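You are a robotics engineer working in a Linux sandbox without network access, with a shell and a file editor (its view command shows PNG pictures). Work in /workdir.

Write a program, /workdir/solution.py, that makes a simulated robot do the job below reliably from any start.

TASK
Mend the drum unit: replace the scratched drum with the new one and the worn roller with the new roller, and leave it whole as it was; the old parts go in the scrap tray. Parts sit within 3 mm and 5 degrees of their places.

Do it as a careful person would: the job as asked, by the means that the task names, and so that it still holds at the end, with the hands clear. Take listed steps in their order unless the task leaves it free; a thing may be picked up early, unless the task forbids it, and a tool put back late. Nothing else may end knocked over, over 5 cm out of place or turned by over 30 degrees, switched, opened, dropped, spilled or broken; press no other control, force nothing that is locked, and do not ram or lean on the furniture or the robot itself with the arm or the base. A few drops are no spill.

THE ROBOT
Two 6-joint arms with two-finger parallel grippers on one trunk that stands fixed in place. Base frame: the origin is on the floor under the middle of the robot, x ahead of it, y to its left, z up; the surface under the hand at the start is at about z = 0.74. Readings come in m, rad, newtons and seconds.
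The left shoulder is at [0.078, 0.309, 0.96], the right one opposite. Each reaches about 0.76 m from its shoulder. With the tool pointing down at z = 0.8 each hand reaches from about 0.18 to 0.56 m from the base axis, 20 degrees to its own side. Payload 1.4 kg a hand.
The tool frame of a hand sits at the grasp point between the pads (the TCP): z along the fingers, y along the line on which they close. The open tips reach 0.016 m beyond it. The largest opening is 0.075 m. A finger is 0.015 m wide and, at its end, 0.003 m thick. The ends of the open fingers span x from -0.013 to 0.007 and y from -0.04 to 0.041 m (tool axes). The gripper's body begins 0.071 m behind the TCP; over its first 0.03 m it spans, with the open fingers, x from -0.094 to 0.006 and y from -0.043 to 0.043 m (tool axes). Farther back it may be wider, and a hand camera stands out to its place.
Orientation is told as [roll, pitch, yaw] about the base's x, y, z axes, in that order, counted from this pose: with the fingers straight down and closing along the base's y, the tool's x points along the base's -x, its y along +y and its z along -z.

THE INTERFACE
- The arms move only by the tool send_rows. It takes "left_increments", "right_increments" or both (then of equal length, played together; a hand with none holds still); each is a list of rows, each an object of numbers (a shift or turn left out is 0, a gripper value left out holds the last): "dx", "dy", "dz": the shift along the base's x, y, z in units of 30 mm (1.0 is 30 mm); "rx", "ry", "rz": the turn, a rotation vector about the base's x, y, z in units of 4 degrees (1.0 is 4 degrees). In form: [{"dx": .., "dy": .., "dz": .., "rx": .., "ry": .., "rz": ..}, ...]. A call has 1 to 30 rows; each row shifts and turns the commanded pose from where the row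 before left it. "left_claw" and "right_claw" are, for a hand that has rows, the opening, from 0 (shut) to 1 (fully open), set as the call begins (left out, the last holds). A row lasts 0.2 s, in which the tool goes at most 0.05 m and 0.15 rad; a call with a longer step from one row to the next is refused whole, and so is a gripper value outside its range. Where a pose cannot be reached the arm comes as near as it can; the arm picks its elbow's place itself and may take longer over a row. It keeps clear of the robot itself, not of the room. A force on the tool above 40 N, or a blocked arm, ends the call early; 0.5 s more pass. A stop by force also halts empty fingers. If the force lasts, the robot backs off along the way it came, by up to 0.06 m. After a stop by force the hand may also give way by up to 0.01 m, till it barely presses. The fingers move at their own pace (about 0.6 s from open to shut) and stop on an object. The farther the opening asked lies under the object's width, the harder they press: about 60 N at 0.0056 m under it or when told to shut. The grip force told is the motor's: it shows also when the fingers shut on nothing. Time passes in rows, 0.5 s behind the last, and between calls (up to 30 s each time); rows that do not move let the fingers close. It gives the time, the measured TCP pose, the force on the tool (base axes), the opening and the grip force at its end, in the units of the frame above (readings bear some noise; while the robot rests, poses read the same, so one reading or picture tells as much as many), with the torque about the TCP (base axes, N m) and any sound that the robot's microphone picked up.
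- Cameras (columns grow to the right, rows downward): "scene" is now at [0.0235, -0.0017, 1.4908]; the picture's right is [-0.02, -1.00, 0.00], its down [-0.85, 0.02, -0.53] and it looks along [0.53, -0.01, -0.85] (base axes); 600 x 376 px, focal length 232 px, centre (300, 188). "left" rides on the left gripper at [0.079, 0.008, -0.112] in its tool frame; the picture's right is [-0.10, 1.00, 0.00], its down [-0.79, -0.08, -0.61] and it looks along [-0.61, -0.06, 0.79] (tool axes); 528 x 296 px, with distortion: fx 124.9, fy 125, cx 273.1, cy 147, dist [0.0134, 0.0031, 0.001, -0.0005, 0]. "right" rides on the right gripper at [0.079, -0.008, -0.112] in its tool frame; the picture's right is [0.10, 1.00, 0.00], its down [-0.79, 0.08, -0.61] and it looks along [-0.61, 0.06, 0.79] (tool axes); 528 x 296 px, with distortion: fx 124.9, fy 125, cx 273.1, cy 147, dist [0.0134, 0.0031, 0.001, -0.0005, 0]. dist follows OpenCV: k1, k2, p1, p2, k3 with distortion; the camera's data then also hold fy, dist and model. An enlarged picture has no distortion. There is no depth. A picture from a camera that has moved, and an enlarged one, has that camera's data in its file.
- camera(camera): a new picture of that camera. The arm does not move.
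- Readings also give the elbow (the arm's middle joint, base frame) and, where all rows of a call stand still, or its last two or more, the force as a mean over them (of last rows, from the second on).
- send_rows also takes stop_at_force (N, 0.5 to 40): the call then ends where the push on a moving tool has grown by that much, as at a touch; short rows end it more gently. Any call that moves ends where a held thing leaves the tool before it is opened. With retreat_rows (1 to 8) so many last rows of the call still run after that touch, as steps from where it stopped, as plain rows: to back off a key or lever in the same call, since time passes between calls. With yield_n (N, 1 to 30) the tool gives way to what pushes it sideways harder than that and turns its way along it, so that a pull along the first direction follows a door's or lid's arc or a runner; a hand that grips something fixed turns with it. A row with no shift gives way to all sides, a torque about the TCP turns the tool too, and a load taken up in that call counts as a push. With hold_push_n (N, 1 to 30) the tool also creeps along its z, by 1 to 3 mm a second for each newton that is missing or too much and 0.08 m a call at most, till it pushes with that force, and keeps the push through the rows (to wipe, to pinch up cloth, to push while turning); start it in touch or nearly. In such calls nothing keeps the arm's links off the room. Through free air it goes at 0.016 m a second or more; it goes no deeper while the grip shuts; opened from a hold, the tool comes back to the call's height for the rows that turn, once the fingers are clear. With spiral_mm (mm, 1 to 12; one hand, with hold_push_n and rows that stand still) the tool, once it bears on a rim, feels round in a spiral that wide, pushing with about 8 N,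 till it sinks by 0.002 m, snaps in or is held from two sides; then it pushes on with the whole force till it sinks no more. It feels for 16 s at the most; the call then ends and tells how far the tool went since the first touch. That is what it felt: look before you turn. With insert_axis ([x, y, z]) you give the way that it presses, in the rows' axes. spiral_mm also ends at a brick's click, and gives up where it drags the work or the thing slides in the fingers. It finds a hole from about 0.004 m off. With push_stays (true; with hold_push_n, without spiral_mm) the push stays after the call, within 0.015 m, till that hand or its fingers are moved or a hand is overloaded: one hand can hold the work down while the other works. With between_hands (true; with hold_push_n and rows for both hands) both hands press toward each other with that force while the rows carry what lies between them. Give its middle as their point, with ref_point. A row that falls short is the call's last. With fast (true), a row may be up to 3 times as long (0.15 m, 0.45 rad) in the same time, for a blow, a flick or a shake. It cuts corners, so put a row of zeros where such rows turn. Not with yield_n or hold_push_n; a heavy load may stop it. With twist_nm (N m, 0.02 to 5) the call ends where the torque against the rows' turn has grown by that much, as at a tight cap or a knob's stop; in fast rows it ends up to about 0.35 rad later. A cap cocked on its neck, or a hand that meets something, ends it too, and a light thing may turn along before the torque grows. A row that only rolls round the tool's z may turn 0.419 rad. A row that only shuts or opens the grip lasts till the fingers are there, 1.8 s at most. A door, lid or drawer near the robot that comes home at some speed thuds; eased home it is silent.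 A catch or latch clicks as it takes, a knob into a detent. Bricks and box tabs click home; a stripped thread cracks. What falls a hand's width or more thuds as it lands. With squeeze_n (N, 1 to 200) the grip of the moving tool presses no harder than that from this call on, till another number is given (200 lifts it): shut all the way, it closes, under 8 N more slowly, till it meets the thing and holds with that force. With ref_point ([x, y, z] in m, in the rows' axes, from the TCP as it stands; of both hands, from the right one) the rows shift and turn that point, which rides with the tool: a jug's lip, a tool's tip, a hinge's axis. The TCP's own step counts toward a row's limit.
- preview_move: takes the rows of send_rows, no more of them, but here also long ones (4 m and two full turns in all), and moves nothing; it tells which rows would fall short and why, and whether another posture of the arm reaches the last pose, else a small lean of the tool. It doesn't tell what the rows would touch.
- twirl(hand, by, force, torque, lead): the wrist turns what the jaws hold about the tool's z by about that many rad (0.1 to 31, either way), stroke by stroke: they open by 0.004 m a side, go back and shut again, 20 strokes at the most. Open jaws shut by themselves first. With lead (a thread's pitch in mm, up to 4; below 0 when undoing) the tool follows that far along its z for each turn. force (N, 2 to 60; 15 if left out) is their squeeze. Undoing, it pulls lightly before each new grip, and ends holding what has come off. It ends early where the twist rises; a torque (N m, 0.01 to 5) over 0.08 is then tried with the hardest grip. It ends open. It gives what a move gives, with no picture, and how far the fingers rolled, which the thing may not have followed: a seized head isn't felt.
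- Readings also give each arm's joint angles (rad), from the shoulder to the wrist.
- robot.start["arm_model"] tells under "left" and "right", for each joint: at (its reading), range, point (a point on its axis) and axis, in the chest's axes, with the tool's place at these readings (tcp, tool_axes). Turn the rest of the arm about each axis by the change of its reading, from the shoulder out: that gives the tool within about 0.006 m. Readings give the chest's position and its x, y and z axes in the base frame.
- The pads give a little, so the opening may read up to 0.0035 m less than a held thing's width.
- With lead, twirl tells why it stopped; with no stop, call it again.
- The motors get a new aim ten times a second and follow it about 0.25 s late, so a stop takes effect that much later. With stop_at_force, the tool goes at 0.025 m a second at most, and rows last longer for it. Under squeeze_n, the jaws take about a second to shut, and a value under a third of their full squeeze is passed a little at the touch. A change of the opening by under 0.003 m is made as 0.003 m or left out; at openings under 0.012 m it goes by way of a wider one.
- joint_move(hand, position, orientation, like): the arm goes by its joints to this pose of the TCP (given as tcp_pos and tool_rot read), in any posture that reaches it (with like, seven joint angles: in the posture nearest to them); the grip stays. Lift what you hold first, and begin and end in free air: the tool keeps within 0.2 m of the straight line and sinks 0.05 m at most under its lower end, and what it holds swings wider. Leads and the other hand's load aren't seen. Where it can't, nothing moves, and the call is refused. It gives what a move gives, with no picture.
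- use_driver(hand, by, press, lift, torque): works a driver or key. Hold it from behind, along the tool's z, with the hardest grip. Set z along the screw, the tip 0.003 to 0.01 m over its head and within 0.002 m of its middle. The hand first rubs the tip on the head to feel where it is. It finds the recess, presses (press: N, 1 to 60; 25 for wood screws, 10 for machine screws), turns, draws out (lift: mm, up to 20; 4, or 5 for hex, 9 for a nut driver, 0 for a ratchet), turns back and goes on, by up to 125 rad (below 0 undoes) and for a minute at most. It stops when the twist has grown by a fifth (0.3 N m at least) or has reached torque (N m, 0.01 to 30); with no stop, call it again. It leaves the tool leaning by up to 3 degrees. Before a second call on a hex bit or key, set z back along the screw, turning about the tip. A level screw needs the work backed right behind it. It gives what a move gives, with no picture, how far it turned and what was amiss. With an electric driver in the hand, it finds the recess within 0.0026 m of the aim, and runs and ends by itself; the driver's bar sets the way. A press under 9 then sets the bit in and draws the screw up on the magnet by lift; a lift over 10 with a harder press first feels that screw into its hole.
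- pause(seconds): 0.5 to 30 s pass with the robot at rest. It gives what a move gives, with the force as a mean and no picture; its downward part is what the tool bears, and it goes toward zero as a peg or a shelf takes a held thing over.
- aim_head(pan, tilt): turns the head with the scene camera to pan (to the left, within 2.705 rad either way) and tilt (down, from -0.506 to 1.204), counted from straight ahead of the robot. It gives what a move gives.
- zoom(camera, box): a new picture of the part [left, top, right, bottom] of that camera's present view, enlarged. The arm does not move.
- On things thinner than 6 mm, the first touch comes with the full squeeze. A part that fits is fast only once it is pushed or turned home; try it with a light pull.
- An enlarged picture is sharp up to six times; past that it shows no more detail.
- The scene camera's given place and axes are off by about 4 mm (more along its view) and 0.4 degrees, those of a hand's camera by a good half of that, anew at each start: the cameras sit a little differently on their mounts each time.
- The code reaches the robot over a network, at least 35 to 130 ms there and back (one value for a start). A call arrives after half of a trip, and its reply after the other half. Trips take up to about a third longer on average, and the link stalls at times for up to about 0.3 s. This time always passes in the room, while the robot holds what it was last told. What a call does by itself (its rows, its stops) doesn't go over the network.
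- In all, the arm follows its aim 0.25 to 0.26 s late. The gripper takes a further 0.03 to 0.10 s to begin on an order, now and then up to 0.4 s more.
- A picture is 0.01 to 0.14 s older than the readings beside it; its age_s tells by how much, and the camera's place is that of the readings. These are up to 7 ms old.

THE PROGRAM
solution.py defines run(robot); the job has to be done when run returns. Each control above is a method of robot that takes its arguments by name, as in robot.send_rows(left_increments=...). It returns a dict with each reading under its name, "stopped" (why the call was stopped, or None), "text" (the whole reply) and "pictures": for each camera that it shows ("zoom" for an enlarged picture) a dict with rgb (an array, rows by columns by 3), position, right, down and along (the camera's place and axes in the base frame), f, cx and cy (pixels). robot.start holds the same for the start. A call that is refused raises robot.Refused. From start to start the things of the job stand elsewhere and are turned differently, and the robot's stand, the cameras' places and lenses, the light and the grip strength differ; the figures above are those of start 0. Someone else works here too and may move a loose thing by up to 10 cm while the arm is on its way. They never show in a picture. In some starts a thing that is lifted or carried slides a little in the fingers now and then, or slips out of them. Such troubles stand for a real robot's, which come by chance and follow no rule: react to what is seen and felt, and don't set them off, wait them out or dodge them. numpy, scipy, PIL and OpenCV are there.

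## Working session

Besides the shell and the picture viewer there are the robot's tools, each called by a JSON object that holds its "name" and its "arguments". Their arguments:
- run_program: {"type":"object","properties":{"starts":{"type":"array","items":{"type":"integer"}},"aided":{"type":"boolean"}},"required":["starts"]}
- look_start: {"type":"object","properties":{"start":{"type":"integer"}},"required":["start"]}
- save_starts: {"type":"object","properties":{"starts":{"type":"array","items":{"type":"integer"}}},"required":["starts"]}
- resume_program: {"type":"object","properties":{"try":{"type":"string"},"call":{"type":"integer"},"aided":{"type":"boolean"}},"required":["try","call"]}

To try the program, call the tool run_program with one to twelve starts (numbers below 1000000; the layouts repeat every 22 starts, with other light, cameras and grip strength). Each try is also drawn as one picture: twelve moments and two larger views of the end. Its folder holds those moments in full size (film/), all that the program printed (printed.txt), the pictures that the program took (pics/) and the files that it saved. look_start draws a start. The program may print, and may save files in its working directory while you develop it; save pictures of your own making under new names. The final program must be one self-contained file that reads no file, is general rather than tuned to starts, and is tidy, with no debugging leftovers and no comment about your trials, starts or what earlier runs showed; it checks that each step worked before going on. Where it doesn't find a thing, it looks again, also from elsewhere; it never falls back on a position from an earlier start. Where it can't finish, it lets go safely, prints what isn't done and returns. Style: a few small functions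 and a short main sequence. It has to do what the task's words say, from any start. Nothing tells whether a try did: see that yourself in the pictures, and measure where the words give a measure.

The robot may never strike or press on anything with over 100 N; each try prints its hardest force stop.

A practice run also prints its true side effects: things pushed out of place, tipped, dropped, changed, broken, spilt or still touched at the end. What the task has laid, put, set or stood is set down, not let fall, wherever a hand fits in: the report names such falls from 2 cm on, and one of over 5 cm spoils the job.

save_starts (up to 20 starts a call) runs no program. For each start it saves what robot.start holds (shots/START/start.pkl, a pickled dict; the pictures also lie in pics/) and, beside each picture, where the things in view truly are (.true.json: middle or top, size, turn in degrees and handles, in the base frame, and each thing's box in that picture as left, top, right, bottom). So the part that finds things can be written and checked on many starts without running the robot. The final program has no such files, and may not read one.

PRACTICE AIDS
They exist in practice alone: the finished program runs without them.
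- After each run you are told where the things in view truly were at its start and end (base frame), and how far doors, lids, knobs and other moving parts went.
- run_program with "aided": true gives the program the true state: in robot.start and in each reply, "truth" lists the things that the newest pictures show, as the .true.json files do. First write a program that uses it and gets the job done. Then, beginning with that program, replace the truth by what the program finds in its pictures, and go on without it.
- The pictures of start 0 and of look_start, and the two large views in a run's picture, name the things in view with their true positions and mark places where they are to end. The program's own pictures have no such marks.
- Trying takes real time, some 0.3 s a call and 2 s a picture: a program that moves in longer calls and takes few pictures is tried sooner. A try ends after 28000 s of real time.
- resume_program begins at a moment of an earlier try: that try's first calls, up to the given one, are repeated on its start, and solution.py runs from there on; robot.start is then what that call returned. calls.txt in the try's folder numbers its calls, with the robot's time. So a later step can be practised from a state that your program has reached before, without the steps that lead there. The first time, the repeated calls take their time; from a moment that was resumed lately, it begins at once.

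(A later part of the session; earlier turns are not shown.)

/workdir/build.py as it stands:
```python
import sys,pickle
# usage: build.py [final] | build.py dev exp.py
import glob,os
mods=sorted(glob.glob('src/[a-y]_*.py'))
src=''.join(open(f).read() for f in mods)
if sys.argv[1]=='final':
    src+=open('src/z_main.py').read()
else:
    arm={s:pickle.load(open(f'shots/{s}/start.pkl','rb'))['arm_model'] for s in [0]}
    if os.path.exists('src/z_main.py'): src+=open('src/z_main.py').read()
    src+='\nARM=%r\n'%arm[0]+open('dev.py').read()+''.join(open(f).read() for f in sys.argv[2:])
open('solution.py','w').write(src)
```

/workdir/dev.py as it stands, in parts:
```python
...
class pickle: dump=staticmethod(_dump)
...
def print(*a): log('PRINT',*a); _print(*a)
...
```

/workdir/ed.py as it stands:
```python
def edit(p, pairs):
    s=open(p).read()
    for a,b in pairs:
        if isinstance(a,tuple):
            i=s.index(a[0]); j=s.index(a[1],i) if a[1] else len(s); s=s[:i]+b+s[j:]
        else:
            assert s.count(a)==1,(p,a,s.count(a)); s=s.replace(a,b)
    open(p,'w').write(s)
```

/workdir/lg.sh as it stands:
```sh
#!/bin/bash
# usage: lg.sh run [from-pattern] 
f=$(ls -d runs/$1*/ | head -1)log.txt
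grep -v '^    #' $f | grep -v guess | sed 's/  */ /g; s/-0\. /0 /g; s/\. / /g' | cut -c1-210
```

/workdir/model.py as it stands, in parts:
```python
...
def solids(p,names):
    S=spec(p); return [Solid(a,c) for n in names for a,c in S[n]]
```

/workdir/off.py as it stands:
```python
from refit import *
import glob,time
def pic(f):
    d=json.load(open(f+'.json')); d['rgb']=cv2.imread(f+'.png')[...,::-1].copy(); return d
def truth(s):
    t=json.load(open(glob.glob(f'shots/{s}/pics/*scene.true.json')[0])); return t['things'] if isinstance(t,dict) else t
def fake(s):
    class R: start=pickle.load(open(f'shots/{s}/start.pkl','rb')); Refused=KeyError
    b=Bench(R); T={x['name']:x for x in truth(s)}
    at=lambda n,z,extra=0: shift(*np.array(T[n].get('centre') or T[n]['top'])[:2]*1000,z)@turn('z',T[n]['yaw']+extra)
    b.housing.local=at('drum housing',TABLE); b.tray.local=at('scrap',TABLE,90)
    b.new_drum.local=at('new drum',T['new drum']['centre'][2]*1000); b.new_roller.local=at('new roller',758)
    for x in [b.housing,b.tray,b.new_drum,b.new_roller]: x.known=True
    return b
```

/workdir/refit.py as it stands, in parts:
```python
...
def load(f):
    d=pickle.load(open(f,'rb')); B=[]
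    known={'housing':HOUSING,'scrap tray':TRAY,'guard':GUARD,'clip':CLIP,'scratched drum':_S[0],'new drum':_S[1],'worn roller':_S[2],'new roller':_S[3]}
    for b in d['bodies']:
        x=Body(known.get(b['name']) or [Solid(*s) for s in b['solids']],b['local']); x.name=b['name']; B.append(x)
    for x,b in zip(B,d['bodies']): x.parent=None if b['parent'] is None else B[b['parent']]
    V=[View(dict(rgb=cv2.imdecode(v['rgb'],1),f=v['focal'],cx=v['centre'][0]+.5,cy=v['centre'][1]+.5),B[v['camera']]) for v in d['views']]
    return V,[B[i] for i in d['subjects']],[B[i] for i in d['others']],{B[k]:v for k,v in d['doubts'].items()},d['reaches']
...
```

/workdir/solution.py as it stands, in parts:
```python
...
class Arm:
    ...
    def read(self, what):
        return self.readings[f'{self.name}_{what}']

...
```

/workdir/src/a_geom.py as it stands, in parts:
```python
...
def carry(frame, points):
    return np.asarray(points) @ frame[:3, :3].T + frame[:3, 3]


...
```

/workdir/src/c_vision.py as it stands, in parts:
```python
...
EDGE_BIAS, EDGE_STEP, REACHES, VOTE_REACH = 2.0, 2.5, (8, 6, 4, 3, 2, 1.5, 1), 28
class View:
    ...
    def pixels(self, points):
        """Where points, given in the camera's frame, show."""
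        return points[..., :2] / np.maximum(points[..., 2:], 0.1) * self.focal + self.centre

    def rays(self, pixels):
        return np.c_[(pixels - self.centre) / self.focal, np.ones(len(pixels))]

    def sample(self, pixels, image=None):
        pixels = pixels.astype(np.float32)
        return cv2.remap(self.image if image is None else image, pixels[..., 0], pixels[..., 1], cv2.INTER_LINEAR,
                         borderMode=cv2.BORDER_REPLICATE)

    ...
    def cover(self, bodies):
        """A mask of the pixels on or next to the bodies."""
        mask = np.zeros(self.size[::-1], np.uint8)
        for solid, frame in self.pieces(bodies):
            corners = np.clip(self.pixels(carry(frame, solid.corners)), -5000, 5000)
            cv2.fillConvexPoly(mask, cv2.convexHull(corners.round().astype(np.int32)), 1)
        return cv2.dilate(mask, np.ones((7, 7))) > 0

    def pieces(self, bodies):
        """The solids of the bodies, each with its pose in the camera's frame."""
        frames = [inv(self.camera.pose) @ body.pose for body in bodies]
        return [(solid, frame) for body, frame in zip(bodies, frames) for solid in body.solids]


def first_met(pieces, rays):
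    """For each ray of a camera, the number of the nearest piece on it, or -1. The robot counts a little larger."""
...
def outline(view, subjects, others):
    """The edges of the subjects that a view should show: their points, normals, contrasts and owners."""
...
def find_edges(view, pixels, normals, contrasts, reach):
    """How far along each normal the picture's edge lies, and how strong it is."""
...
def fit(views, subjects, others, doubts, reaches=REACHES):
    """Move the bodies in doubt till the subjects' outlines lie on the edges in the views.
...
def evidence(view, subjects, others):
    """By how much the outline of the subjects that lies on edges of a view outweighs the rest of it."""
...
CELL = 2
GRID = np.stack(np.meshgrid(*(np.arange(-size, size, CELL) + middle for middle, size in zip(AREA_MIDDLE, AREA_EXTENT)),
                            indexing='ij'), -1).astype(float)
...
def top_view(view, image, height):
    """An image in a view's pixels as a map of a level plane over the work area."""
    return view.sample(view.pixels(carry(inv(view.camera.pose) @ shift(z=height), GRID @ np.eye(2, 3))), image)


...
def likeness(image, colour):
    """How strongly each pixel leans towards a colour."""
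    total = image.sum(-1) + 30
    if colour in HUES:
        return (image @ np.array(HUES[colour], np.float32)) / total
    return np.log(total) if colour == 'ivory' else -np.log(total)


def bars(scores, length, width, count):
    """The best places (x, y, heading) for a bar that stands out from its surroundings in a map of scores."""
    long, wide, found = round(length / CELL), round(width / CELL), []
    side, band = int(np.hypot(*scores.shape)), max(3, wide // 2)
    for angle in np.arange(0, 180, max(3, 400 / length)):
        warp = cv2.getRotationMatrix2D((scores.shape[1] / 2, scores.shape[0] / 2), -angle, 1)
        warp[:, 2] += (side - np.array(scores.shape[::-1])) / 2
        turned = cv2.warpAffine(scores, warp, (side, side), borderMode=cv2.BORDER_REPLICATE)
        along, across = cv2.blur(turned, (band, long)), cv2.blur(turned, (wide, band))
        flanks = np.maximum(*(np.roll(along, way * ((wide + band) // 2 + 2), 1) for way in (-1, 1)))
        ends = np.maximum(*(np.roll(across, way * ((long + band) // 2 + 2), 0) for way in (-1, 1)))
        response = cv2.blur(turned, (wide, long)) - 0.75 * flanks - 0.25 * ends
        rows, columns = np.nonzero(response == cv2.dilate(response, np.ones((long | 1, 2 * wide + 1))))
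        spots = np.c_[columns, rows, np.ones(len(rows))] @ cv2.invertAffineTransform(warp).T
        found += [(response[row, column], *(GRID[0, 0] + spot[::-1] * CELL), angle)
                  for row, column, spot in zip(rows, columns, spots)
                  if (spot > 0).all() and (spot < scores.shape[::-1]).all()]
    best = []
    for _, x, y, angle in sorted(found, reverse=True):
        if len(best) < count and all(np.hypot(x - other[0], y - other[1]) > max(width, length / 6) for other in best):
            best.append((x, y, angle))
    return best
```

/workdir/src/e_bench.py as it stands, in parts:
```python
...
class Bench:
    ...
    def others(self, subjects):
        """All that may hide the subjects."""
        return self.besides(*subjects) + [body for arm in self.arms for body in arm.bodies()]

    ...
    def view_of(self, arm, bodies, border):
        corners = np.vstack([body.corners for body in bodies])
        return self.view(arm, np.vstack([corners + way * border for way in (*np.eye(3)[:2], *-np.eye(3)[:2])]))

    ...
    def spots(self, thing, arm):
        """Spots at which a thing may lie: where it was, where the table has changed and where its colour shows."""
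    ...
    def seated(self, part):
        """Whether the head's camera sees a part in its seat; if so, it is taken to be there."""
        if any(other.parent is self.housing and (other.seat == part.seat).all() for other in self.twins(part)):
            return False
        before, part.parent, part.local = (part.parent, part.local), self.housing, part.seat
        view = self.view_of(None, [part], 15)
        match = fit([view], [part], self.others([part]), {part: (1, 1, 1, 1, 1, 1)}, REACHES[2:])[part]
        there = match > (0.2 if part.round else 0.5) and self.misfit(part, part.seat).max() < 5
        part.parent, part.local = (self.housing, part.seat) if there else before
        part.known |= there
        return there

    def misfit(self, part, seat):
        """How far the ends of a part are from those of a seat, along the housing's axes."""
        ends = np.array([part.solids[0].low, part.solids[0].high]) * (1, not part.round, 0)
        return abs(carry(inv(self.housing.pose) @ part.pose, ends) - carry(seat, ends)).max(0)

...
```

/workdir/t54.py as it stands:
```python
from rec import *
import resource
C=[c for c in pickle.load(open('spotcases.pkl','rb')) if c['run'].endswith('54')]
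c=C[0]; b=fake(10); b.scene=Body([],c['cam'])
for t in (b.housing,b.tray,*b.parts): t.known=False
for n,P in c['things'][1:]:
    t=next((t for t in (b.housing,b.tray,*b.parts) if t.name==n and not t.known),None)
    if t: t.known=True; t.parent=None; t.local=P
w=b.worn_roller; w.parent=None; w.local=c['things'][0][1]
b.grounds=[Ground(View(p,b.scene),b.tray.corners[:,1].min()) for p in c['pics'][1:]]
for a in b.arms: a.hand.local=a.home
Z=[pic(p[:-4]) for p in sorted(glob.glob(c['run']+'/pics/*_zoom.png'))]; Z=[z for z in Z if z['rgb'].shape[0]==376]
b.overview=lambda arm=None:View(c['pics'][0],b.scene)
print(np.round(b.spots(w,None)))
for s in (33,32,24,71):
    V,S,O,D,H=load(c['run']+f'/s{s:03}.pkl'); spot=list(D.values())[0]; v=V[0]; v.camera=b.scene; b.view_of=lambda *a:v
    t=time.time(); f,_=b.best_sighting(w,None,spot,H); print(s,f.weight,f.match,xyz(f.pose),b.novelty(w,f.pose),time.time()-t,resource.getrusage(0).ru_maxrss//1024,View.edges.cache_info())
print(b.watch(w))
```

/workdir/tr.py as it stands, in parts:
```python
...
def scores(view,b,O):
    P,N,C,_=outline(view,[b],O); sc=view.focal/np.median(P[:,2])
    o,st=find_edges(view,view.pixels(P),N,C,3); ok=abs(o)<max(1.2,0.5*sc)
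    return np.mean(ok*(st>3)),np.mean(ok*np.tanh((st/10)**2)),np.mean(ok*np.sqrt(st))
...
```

```bash
cd /workdir && cat > seatstat.py <<'EOF'
from off import *
import sys
b=fake(0); R={'od':b.old_drum,'nd':b.new_drum,'wr':b.worn_roller,'nr':b.new_roller}; res={}
for run,f,names in pickle.load(open('seatset.pkl','rb')):
    if 'c' in names: continue
    V,S,O,D,_=load(f'{run}/f{f:03}.pkl'); v=V[0]; fit(V,S,O,D); H=S[0]
    top=next((n for n in ('od','nd','wr','nr') if n in names),None)
    tests={None:[('wr',0),('nr',0)],'wr':[('wr',1),('od',0)],'nr':[('nr',1),('nd',0)],'od':[('od',1)],'nd':[('nd',1)]}[top]
    for n,pos in tests:
        p=R[n]; p.parent=H; p.local=p.seat; others=[x for x in S+O if x.name!=p.name]
        m=fit([v],[p],others,{p:(1,1,1,1,1,1)},REACHES[2:])[p]
        P,N,C,_=outline(v,[p],others); sc=v.focal/np.median(P[:,2]); o,st=find_edges(v,v.pixels(P),N,C,max(round(1.2*sc),3))
        ev=evidence(v,[p],others)
        pts=carry(inv(v.camera.pose)@p.pose,[(x,0,0) for x in range(-100,101,4)]); px=v.pixels(pts); vis=first_met(v.pieces([p,*others]),v.rays(px))==0
        col=np.median(v.sample(px[None])[0][vis],0) if vis.any() else np.zeros(3)
        res.setdefault((n,pos),[]).append((m,ev,len(P),ev/len(P)+.4,vis.mean(),*col,100*likeness(col,p.solids[0].colour),int(run.split('start')[1])))
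pickle.dump(res,open('seatres.pkl','wb'))
for k,r in sorted(res.items()):
    r=np.array(r); print(k,len(r)); print('   min',r.min(0)); print('   med',np.median(r,0)); print('   max',r.max(0))
EOF
timeout 550 python3 seatstat.py
```

```text
('nd', 0) 28
   min [   0.   -107.65  223.      0.04    1.      5.39    3.8     2.72   -7.42   14.  ]
   med [  0.02 -76.53 277.5    0.13   1.    15.94  12.73  10.96  -4.73  44.5 ]
   max [  0.25   2.23 305.     0.41   1.    45.33  40.68  36.64  -1.72  76.  ]
('nd', 1) 24
   min [  0.74 108.84 215.     0.81   1.    25.62  84.42  63.65  15.06  14.  ]
   med [  0.89 149.87 280.     0.95   1.    35.79 114.69  94.17  25.38  43.5 ]
   max [  0.96 173.16 305.     0.97   1.    87.77 163.05 143.3   27.88  76.  ]
('nr', 0) 30
   min [   0.    -92.94  181.      0.03    1.     25.36   20.38   16.79 -537.42   14.  ]
   med [   0.01  -68.12  244.5     0.09    1.     33.9    29.63   26.58 -478.22   45.5 ]
   max [   0.86  125.47  263.      0.88    1.     66.04   62.33   57.4  -452.75   76.  ]
('nr', 1) 28
   min [   0.33   78.05  187.      0.82    1.     30.88   25.64   21.32 -547.83   14.  ]
   med [   0.74  119.71  247.      0.88    1.     53.36   50.31   48.59 -521.04   44.5 ]
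   max [   0.92  132.62  263.      0.92    1.     75.15   69.51   64.78 -468.08   76.  ]
('od', 0) 31
   min [   0.   -102.59  219.      0.04    1.      5.83    3.97    2.92  -26.71   14.  ]
   med [  0.03 -46.39 269.     0.24   1.    15.83  13.09  11.47 -18.72  46.  ]
   max [  0.32  10.68 305.     0.44   1.    83.99  79.39  75.03 -11.79  76.  ]
('od', 1) 30
   min [  0.55  70.41 215.     0.68   1.    44.89  60.11  44.5  -20.94  14.  ]
   med [  0.86 136.78 279.     0.92   1.    65.36  90.27  73.11 -18.5   46.5 ]
   max [  0.96 168.88 307.     0.96   1.    91.39 120.37 100.27 -16.78  76.  ]
('wr', 0) 30
   min [   0.    -95.42  182.      0.02    1.     25.31   20.43   16.79 -537.36   14.  ]
   med [   0.    -80.76  244.5     0.05    1.     34.13   29.46   26.67 -478.27   45.5 ]
   max [   0.86  124.48  263.      0.88    1.     66.04   62.29   57.3  -452.75   76.  ]
('wr', 1) 31
   min [   0.48   94.81  183.      0.88    1.     74.81   66.26   53.11 -587.7    14.  ]
   med [   0.8   136.49  245.      0.96    1.     92.11   84.69   75.64 -564.76   46.  ]
   max [   0.92  147.15  262.      0.98    1.    120.02  109.49   97.21 -542.43   76.  ]
```

```bash
cd /workdir && python3 - <<'EOF'
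import pickle,numpy as np
np.set_printoptions(precision=2,suppress=True,linewidth=200)
res=pickle.load(open('seatres.pkl','rb'))
for k in (('nr',0),('wr',0),('od',0),('nd',0)):
    r=np.array(res[k]); print(k); print(r[np.argsort(-r[:,1])[:3]][:,[0,1,2,3,-1]])
for k in (('od',1),('nr',1)):
    r=np.array(res[k]); print(k); print(r[np.argsort(r[:,1])[:3]][:,[0,1,2,3,-1]])
EOF
grep -h -A3 -E "v1 (nd|nr|od|wr|c|G)[0-9]+ \|" runs/04*/log.txt | grep -B1 "misfit" | grep -E "v1 (nd|nr|od|wr|c|G)[0-9]+ " | sed -E 's/.* v1 ([a-zA-Z]+)([0-9]+) .*true\[([^]]*)\].*/\1 \2 \3/' | awk 'NF==6{d=sqrt($3*$3+$4*$4); k=$1" "((d<16 && $5<4 && $5>-4)?"T":"F"); n[k]++; if(!(k in lo)||$2<lo[k])lo[k]=$2; if($2>hi[k])hi[k]=$2} END{for(k in n) print k,n[k],lo[k],hi[k]}' | sort
```

```text
('nr', 0)
[[  0.86 125.47 260.     0.88  45.  ]
 [  0.05 -28.87 239.     0.28  57.  ]
 [  0.06 -42.98 221.     0.21  50.  ]]
('wr', 0)
[[  0.86 124.48 260.     0.88  45.  ]
 [  0.03 -52.42 239.     0.18  57.  ]
 [  0.01 -57.1  182.     0.09  34.  ]]
('od', 0)
[[  0.32  10.68 304.     0.44  38.  ]
 [  0.1    9.28 260.     0.44  50.  ]
 [  0.1    8.12 263.     0.43  57.  ]]
('nd', 0)
[[  0.01   2.23 224.     0.41  39.  ]
 [  0.05   0.84 258.     0.4   50.  ]
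 [  0.25  -0.74 303.     0.4   38.  ]]
('od', 1)
[[  0.89  70.41 225.     0.71  76.  ]
 [  0.89  76.11 229.     0.73  54.  ]
 [  0.56  85.12 306.     0.68  60.  ]]
('nr', 1)
[[  0.33  78.05 187.     0.82  34.  ]
 [  0.57  85.81 196.     0.84  33.  ]
 [  0.58  86.52 194.     0.85  55.  ]]
G T 67 91 98
c T 167 83 91
nd F 1 21 21
nd T 25 77 96
nr T 28 47 92
od T 34 54 96
wr T 35 45 92
```

```bash
cd /workdir && ./lg.sh 043_start45 | grep -A6 "DROP worn" | cut -c1-160; cat > e.py <<'EOF'
from ed import edit
edit('src/e_bench.py',[
('''        view = self.view_of(None, [part], 15)
        match = fit([view], [part], self.others([part]), {part: (1, 1, 1, 1, 1, 1)}, REACHES[2:])[part]
        there = match > (0.2 if part.round else 0.5) and self.misfit(part, part.seat).max() < 5
''','''        view, others = self.view_of(None, [part], 15), self.others([part])
        match = fit([view], [part], others, {part: (1, 1, 1, 1, 1, 1)}, REACHES[2:])[part]
        shows = (match > 0.2 and evidence(view, [part], others) > 40) if part.round else match > 0.5
        there = shows and self.misfit(part, part.seat).max() < 5
''')])
EOF
python3 e.py; awk 'length>120 {print FILENAME":"FNR": "length}' src/*.py; timeout 300 python3 t54.py | tail -5; for s in 56 58 59 61 62 63 64 70; do echo == $s; ./lg.sh 044_start$s | grep -E "DROP|PRINT|search|look_round" | cut -c1-110 | tail -5; done
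```

```text
 [ 522. -117.  174.]
 [ 506. -112.  174.]
 [ 525.  521.    0.]
 [ 498.   28.  165.]
 [ 483.   95.  153.]]
== 56
DROP clip [517.3 -94.3 855.6 -0.1 -0.1 -26.4]
PRINT clip: the clip slipped out
 search clip None #140 [[448, -110, -26], [609, -95, 0], [508, -126, 141], [541, -103, 28], [565, -20, 28], [5
look_round clip #144
 search clip right #149 [[507, -121, -23], [578, -81, 113], [457, 29, 28], [793, 510, 56], [661, -292, 141]]
== 58
DROP guard [ 471.3 -76.6 846.8 -0.3 0.3 -117.9]
PRINT guard: the guard slipped out
DROP clip [ 497.1 -170.5 860.6 0.1 -0.3 -108.8]
PRINT clip: the clip slipped out
 search clip None #202 [[551, -179, -103], [421, -196, 85], [355, 538, 56], [488, -149, 113], [506, -166, 169]
== 59
 search new roller None #15 [[463, 9, 105], [451, 55, 108], [584, 258, 3], [431, 110, 114]]
DROPS [('clip', 'out'), ('guard', 'out'), ('guard', 'in')]
DROP guard [475.3 33.2 869.3 -0.3 -0.2 -74.9]
PRINT guard: the guard slipped out
 search guard None #83 [[373, 4, -75], [449, 21, 105], [608, -209, 153], [706, -209, 27], [449, 94, 78]]
== 61
 search new roller None #14 [[379, 22, 42], [542, 158, 12], [446, 72, 33], [177, 387, 93]]
DROPS [('clip', 'in'), ('guard', 'in'), ('clip', 'out')]
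DROP clip [ 326.3 -81.6 855.8 0.2 0.1 -140.2]
PRINT clip: the clip slipped out
 search clip None #144 [[460, -121, -140], [345, -83, 0], [348, 542, 56], [304, -102, 85], [477, 21, 56], [428
== 62
 search scratched drum left #263 [[470, 15, 61], [480, 25, 66], [763, -142, 39], [587, 320, 3], [672, 410, 75]
PRINT scratched drum: the scratched drum slipped out
 search scratched drum None #294 [[467, 12, 60], [491, 34, 60], [595, -285, 0], [372, -141, 108], [735, -152, 
look_round scratched drum #301
 search scratched drum right #306 [[471, 5, 56], [476, 2, 63], [412, -27, 129], [741, -142, 48], [669, 416, 72
== 63
 search new roller None #14 [[399, 64, 48], [514, 226, 3], [374, 32, 45], [448, 113, 42]]
DROPS [('worn roller', 'out'), ('scratched drum', 'out'), ('clip', 'out')]
DROP clip [ 322.5 -78 849.7 0.1 0 -130.9]
PRINT clip: the clip slipped out
 search clip None #148 [[321, -160, -131], [353, 539, 56], [349, -72, 85], [231, -194, 113], [438, -33, 28], [
== 64
DROP worn roller [438.7 65.6 792 -9.7 -0.1 97.7]
PRINT worn roller: the worn roller slipped out
DROP clip [364 332.6 858 0.3 -0.1 -82 ]
PRINT clip: the clip slipped out
 search clip None #437 [[423, 192, -82], [360, 321, 169], [300, 365, 28], [359, 356, 113], [742, 470, 56], [35
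== 70
DROP new drum [596.3 292.3 844.5 8.7 0.7 -19.8]
PRINT new drum: the new drum slipped out
 search new drum None #424 [[484, 46, -52], [588, 269, 150], [613, -127, 0], [581, -177, 0], [644, -178, 174]]
look_round new drum #432
 search new drum left #437 [[587, 271, 154], [541, 284, 165], [520, 319, 135], [643, 247, 168]]Traceback (most recent call last):
  File "/workdir/t54.py", line 17, in <module>
    t=time.time(); f,_=b.best_sighting(w,None,spot,H); print(s,f.weight,f.match,xyz(f.pose),b.novelty(w,f.pose),time.time()-t,resource.getrusage(0).ru_maxrss//1024,View.edges.cache_info())
                                                                                                                                                                    ^^^^^^^^^^^^^^^^^^^^^
AttributeError: 'function' object has no attribute 'cache_info'
```

```bash
cd /workdir && sed -i 's/,View.edges.cache_info())/)/' t54.py && timeout 300 python3 t54.py | tail -5; python3 -c "
import pickle; print([o for o in pickle.load(open('seatset.pkl','rb')) if '45' in o[0] and o[2]==('H',)])"; ./lg.sh 043_start45 | grep -E "bring|DROP|PRINT|v1 H[0-9]+ \|" | cut -c1-100 | sed -n '8,24p'; ./lg.sh 044_start62 | grep -A60 "DROP scratched" | cut -c1-170 | tail -52
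```

```text
33 57.844157240697164 0.5618752639727813 [498.4 504.6 773.9   0.   11.9   8.4] 0.1841517857142857 3.996264934539795 232
32 40.28222052108545 0.6367383868255176 [ 495.5 -102.8  774.2   -0.   -11.6  168.7] 1.0 3.956263780593872 232
24 24.921796286336697 0.6450774108100412 [501.8  35.3 762.   -0.   -5.9 142. ] 1.0 3.841909170150757 232
71 53.88953873513071 0.7261987615265735 [489.3 -57.5 786.2  -0.   -5.4 149.4] 1.0 4.15977931022644 232
False
[('runs/043_start45', 4240, ('H',))]
bring clip #201
bring scratched drum #265
DROP scratched drum [451.5 80.4 845.2 -7.2 0.2 93.4]
PRINT scratched drum: the scratched drum slipped out
PRINT scratched drum: the scratched drum is lost from sight
PRINT scratched drum: the scratched drum is not where it was
bring worn roller #404
 f4218 #442 v1 H94 | H[0 -0.2 0 0 0 0.2] | at [435.9 123.2 740 -69.3] H-true[9.1 0.3 0 -0.3]
 f4219 #443 v1 H94 | H[0 0 0 0 0 0] | at [435.9 123.2 740 -69.3] H-true[9.1 0.3 0 -0.3]
bring new roller #445
 f4224 #446 v1 H94 | H[0 0 0 0 0 0] | at [435.9 123.2 740 -69.3] H-true[9.1 0.3 0 -0.3]
 f4225 #447 v1 H94 | H[0 0 0 0 0 0] | at [435.9 123.2 740 -69.3] H-true[9.1 0.3 0 -0.3]
 f4229 #467 v1 H68 | H[0 0 0 0 0 0] | at [435.8 123.2 740 -69.3] H-true[9.1 0.3 0 -0.3]
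 f4230 #467 v1 H67 | H[0 0 0 0 0 1] | at [435.8 123.2 740 -69.3] H-true[9.1 0.3 0 -0.3]
 f4231 #467 v1 H67 | H[0 0 0 0 0 1] | at [435.8 123.2 740 -69.3] H-true[9.1 0.3 0 -0.3]
 f4233 #471 v1 H88 | H[0 0 0 0 0 0] | at [435.9 123.2 740 -69.3] H-true[9.1 0.3 0 -0.3]
 f4235 #477 v1 H87 | H[0.1 0.4 0 0 0 0.1] | at [436.2 123.3 740 -69.2] H-true[9.5 0.4 0 -0.2]
 f265 #249 v1 od4 | od[0 -0.3 -0.1 0 0.1 0] | at [376.1 -5.3 783.9 -55.1] od-true[-91.9 -18.3 4.9 -25.1]
 search scratched drum None #250 [[552, -230, 0], [476, 16, 66], [372, -141, 108], [593, -285, 0], [678, -287, 177]]
 truth [('scratched drum', [0.468, 0.013, 0.779], -120.0, 79)]
 s009 scratched drum [ 552 -230 0.] ev -27 m 0.02 [ 535.7 -256.1 752.5 0 0 0.3] h 0 err [ 67.7 -269.1 -26.5 30.3] 4s
 s010 scratched drum [476 16 66.] ev 45 m 0.42 [484 18.9 752.1 0 0 67.8] h 0 err [ 16 5.9 -26.9 7.8] 4s
 s011 scratched drum [ 372 -141 108.] ev -24 m 0.12 [ 367.1 -133.3 752.1 0 0 111.2] h 0 err [-100.9 -146.3 -26.9 -38.8] 4s
 s012 scratched drum [ 593 -285 0.] ev 7 m 0.09 [ 587.2 -269.8 752.1 0 0 -0.2] h 0 err [ 119.2 -282.8 -26.9 29.8] 3s
 s013 scratched drum [ 678 -287 177.] ev -9 m 0.01 [ 655.4 -269.9 752.1 0 0 179.8] h 0 err [ 187.4 -282.9 -26.9 29.8] 3s
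 s014 scratched drum [ 552 -230 0.] ev -11 m 0.06 askew [ 569 -254.8 779.4 0 -13.6 4.7] h 0 err [ 101 -267.8 0.4 34.7] 31s
 s015 scratched drum [476 16 66.] ev 135 m 0.95 askew [470.5 15 776.4 0 12 60.9] h 0 err [ 2.5 2 -2.6 0.9] 35s
 f336 #258 v1 od95 | od[0.5 0.7 -4.3 0 0.2 -0.1] | at [469.7 15 772 60.8] od-true[1.7 2 -7 0.8]
look_round scratched drum #258
 f337 #262 v1 H89 wr65 | H[0 0 0 0 0 0] | at [391.8 5.8 740 -55.1] H-true[-2 3 0 -0.1]
 f338 #262 v2 H90 wr64 | hand[1.9 -2.2 0.8 0 0 0.3] H[0 0 0 0 0 0] | at [391.8 5.8 740 -55.1] H-true[-2 3 0 -0.1]
 search scratched drum left #263 [[470, 15, 61], [480, 25, 66], [763, -142, 39], [587, 320, 3], [672, 410, 75]]
 truth [('scratched drum', [0.468, 0.013, 0.779], -120.0, 79)]
 s016 scratched drum [470 15 61.] ev 43 m 0.52 [469.9 4.3 763.1 0 0 66.9] h 11 err [ 1.9 -8.7 -15.9 6.9] 16s
 s017 scratched drum [480 25 66.] ev 33 m 0.49 [478.9 6.3 754.1 0 0 69 ] h 2 err [ 10.9 -6.7 -24.9 9 ] 4s
 s018 scratched drum [ 763 -142 39.] ev -12 m 0.17 [ 752.4 -121.6 764.5 0 0 50.5] h 12 err [ 284.4 -134.6 -14.5 -9.5] 3s
 s019 scratched drum [587 320 3.] ev 8 m 0.19 [591.3 331.2 752.1 0 0 0.4] h 0 err [123.3 318.2 -26.9 30.4] 3s
 s020 scratched drum [672 410 75.] ev 6 m 0.14 [667.4 396.3 764.2 0 0 89.4] h 12 err [199.4 383.3 -14.8 29.4] 3s
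 s021 scratched drum [470 15 61.] ev 102 m 0.84 askew [463.4 15.5 781.6 0 14.2 59.3] h 1 err [-4.6 2.5 2.6 -0.7] 24s
 f379 #270 v1 od77 | od[-0.1 0.3 0.2 0 0.1 -0.1] | at [463.1 15.6 781.8 59.2] od-true[-4.9 2.6 2.8 -0.8]
 f380 #273 v1 od81 | od[-1 0.3 1.8 -0.1 -0.2 0.4] | at [462.6 15.3 783.8 59.6] od-true[-5.4 2.3 4.8 -0.4]
take right scratched drum #274
 f381 #277 v1 od39 | od[-0.9 -3 -0.4 0.3 1.2 -1.3] hand[-0.1 0.2 0 0 0 0] | at [464.7 12.9 783.7 58.3] od-true[-3.3 -0.1 4.7 -1.7]
 f382 #277 v1 od55 | od[-1.2 -1.4 0.5 0 1.2 -0.2] hand[0 0.1 0.2 0 0 0] | at [465.7 12.3 784.5 59.4] od-true[-2.3 -0.7 5.5 -0.6]
 f383 #277 v1 od55 | od[-0.2 -1.5 -1.1 0.1 0.7 -0.3] hand[-0.1 0.1 -0.3 0 0 0] | at [466.1 12.7 782.8 59.3] od-true[-1.9 -0.3 3.8 -0.7]
 f384 #280 v2 od68 | od[1.4 0.4 -2.7 0 -0.6 0.1] hand[-0.1 0 -0.7 0 0 0] | at [465.7 13.1 781.5 59.5] od-true[-2.3 0.1 2.5 -0.5]
 f385 #280 v2 od60 | od[0.2 -1.7 -0.9 0.1 0.3 -0.5] hand[0 0.1 -0.2 0 0 0] | at [464.8 12.8 783.6 59.9] od-true[-3.2 -0.2 4.6 -0.1]
 f386 #280 v2 od70 | od[1.3 -2.2 -2.6 0.2 -0.6 -0.8] hand[-0.1 0.1 -0.7 0 0 0] | at [465.5 13.1 781.6 59.6] od-true[-2.5 0.1 2.6 -0.4]
 grip [-40.4 0 8.6 0 -25 0 ] 24
set_down right scratched drum scrap tray #286
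PRINT scratched drum: the scratched drum slipped out
 f387 #290 v1 H89 wr53 | H[1.2 0.2 0 0 0 0.1] | at [392.7 5 740 -55] H-true[-2.1 3.1 0 0]
 f388 #291 v1 H90 wr69 | H[0 0 0 0 0 0] | at [392.7 5 740 -55] H-true[-2.1 3.2 0 0]
 f389 #292 v1 tray89 | tray[0 0 0 0 0 0] | at [553.2 -210.4 740 -0.1]
 f390 #293 v1 od4 | od[-0.2 -0.5 -0.3 0 0.2 0.1] | at [376.6 -6.1 783.7 -54.9] od-true[-91.4 -9.1 3.7 -19.9]
 search scratched drum None #294 [[467, 12, 60], [491, 34, 60], [595, -285, 0], [372, -141, 108], [735, -152, 174]]
 truth [('scratched drum', [0.468, 0.003, 0.78], -125.0, 60)]
 s022 scratched drum [467 12 60.] ev 41 m 0.44 [488.3 7.7 752.1 0 0 63.1] h 0 err [ 20.3 4.7 -27.9 8.1] 3s
 s023 scratched drum [491 34 60.] ev 37 m 0.32 [486.5 8.3 752.1 0 0 62.9] h 0 err [ 18.5 5.3 -27.9 7.9] 3s
 s024 scratched drum [ 595 -285 0.] ev 7 m 0.10 [ 586.3 -269.8 752.1 0 0 -0.2] h 0 err [ 118.3 -272.8 -27.9 34.8] 3s
 s025 scratched drum [ 372 -141 108.] ev -19 m 0.15 [ 354.3 -131.5 752.6 0 0 119.1] h 0 err [-113.7 -134.5 -27.4 -25.9] 3s
 s026 scratched drum [ 735 -152 174.] ev -23 m 0.13 [ 701.2 -147.2 765.6 0 0 175.7] h 14 err [ 233.2 -150.2 -14.4 30.7] 4s
 s027 scratched drum [467 12 60.] ev 128 m 0.95 askew [472.2 5.5 777.6 0 12.6 55.9] h 0 err [ 4.2 2.5 -2.4 0.9] 33s
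 f431 #301 v1 od95 | od[0.6 0.8 -5.3 0 0.2 -0.1] | at [471.2 5.4 772.3 55.8] od-true[3.2 2.4 -7.7 0.8]
look_round scratched drum #301
 f432 #305 v1 H92 wr57 | H[0 0 0 0 0 0] | at [392.7 5 740 -55] H-true[-2.1 3.2 0 0]
 f433 #305 v2 H87 wr50 | hand[0.8 1.8 1.7 0.4 0.5 -0.6] H[0 0 0 0 0 0] | at [392.7 5 740 -55] H-true[-2.1 3.2 0 0]
 search scratched drum right #306 [[471, 5, 56], [476, 2, 63], [412, -27, 129], [741, -142, 48], [669, 416, 72]]
 truth [('scratched drum', [0.468, 0.003, 0.78], -125.0, 60)]
```

```bash
cd /workdir && grep -E "^    #(28[0-9]) " runs/044_start62/log.txt | cut -c1-190; python3 - <<'EOF'
import cv2,numpy as np
ims=[cv2.imread(f'/workdir/runs/044_start62/f{n}.jpg') for n in (383,386)]
w=max(i.shape[1] for i in ims); cv2.imwrite('/workdir/t.png',np.vstack([np.pad(i,((0,0),(0,w-i.shape[1]),(0,0))) for i in ims]))
EOF
```

```text
    #281 r t 440.8 p [451.7  -9.1 806.9] [ -1.2 -14.3  63.8] F [-7.3 -3.8 -0.6] g 36.0 0 
    #282 r t 441.8 p [450.5  -8.2 805.4] [ -1.5 -14.7  64.2] F [4.3 2.5 0.2] g 36.0 0 
    #283 r t 442.8 p [451.3  -7.8 807.3] [ -1.5 -14.7  64.2] F [1.3 1.7 0.4] g 36.0 0 
    #284 r t 443.8 p [451.   -8.2 804.1] [ -1.5 -14.7  64.2] F [2.1 1.2 0.6] g 36.0 0 
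    #285 r t 444.8 p [450.7  -7.7 804. ] [ -1.4 -14.8  63.8] F [0.7 0.  1.1] g 22.7 52 
    #286 r t 447.2 p [450.3  -8.5 822.5] [ -1.3 -14.6  63.8] F [-0.4  0.1 -1.9] g 22.7 52 
    #287 r t 449.1 p [452.1  -8.6 898.1] [ -1.4 -14.9  63.8] F [-3.7 -2.9 -1.4] g 0.0 40 ['stopped in row 3 (right hand): the held thing left the tool; the commanded pose is now the measured
    #288 r t 449.9 p [451.9  -9.2 899.5] [ -1.4 -14.9  63.8] F [-3.4 -2.  -0.7] g 0.0 39 
    #289 r t 454.5 p [ 256.5 -429.1  977.6] [-0.8 -4.5  4.1] F [ 1.6 -1.4  1.4] g 0.0 40 
```

View /workdir/t.png

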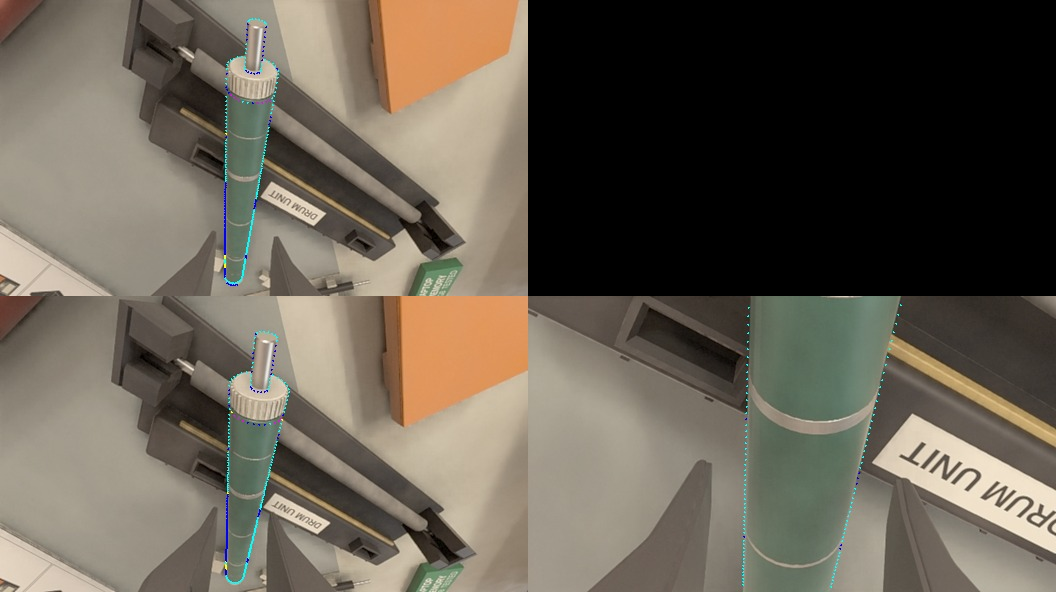

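```bash
cd /workdir && cat > tb.py <<'EOF'
from rec import *
import resource
c=[c for c in pickle.load(open('spotcases.pkl','rb')) if c['run'].endswith('54')][0]
V,S,O,D,_=load('runs/044_start57/f370.pkl'); v=V[0]
sc=likeness(v.image,'grey'); taken=v.cover([]); taken[[0,-1]]=taken[:,[0,-1]]=True
m=top_view(v,np.where(taken,np.median(sc),sc),752); r0=resource.getrusage(0).ru_maxrss//1024
t=time.time(); print(np.round(bars(m,224,12,4)),'%.1fs'%(time.time()-t),r0,resource.getrusage(0).ru_maxrss//1024)
EOF
timeout 300 python3 tb.py; cat > e.py <<'EOF'
from ed import edit
edit('src/c_vision.py',[
(('''        found += [(response[row, column]''','''    best = []'''),
'''        inside = (spots > 0).all(1) & (spots < scores.shape[::-1]).all(1)
        peaks = np.c_[response[rows, columns], GRID[0, 0] + spots[:, ::-1] * CELL, np.full(len(rows), angle)][inside]
        found += peaks[np.argsort(-peaks[:, 0])[:30]].tolist()
''')])
EOF
python3 e.py; timeout 300 python3 tb.py; sed -n '/^def bars/,/return best/p' src/c_vision.py
```

```text
[[459.  80.  63.]
 [478. 139.  39.]
 [378. -19.  78.]
 [360. -82.  84.]] 114.4s 128 1367
[[459.  80.  63.]
 [478. 139.  39.]
 [378. -19.  78.]
 [360. -82.  84.]] 2.3s 127 162
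def bars(scores, length, width, count):
    """The best places (x, y, heading) for a bar that stands out from its surroundings in a map of scores."""
    long, wide, found = round(length / CELL), round(width / CELL), []
    side, band = int(np.hypot(*scores.shape)), max(3, wide // 2)
    for angle in np.arange(0, 180, max(3, 400 / length)):
        warp = cv2.getRotationMatrix2D((scores.shape[1] / 2, scores.shape[0] / 2), -angle, 1)
        warp[:, 2] += (side - np.array(scores.shape[::-1])) / 2
        turned = cv2.warpAffine(scores, warp, (side, side), borderMode=cv2.BORDER_REPLICATE)
        along, across = cv2.blur(turned, (band, long)), cv2.blur(turned, (wide, band))
        flanks = np.maximum(*(np.roll(along, way * ((wide + band) // 2 + 2), 1) for way in (-1, 1)))
        ends = np.maximum(*(np.roll(across, way * ((long + band) // 2 + 2), 0) for way in (-1, 1)))
        response = cv2.blur(turned, (wide, long)) - 0.75 * flanks - 0.25 * ends
        rows, columns = np.nonzero(response == cv2.dilate(response, np.ones((long | 1, 2 * wide + 1))))
        spots = np.c_[columns, rows, np.ones(len(rows))] @ cv2.invertAffineTransform(warp).T
        inside = (spots > 0).all(1) & (spots < scores.shape[::-1]).all(1)
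        peaks = np.c_[response[rows, columns], GRID[0, 0] + spots[:, ::-1] * CELL, np.full(len(rows), angle)][inside]
        found += peaks[np.argsort(-peaks[:, 0])[:30]].tolist()
    best = []
    for _, x, y, angle in sorted(found, reverse=True):
        if len(best) < count and all(np.hypot(x - other[0], y - other[1]) > max(width, length / 6) for other in best):
            best.append((x, y, angle))
    return best
```

```bash
cd /workdir && python3 build.py dev exp_t.py && python3 -c "import ast;ast.parse(open('solution.py').read())" && cp -r src bak/src_1400
```

```text
(no output)
```

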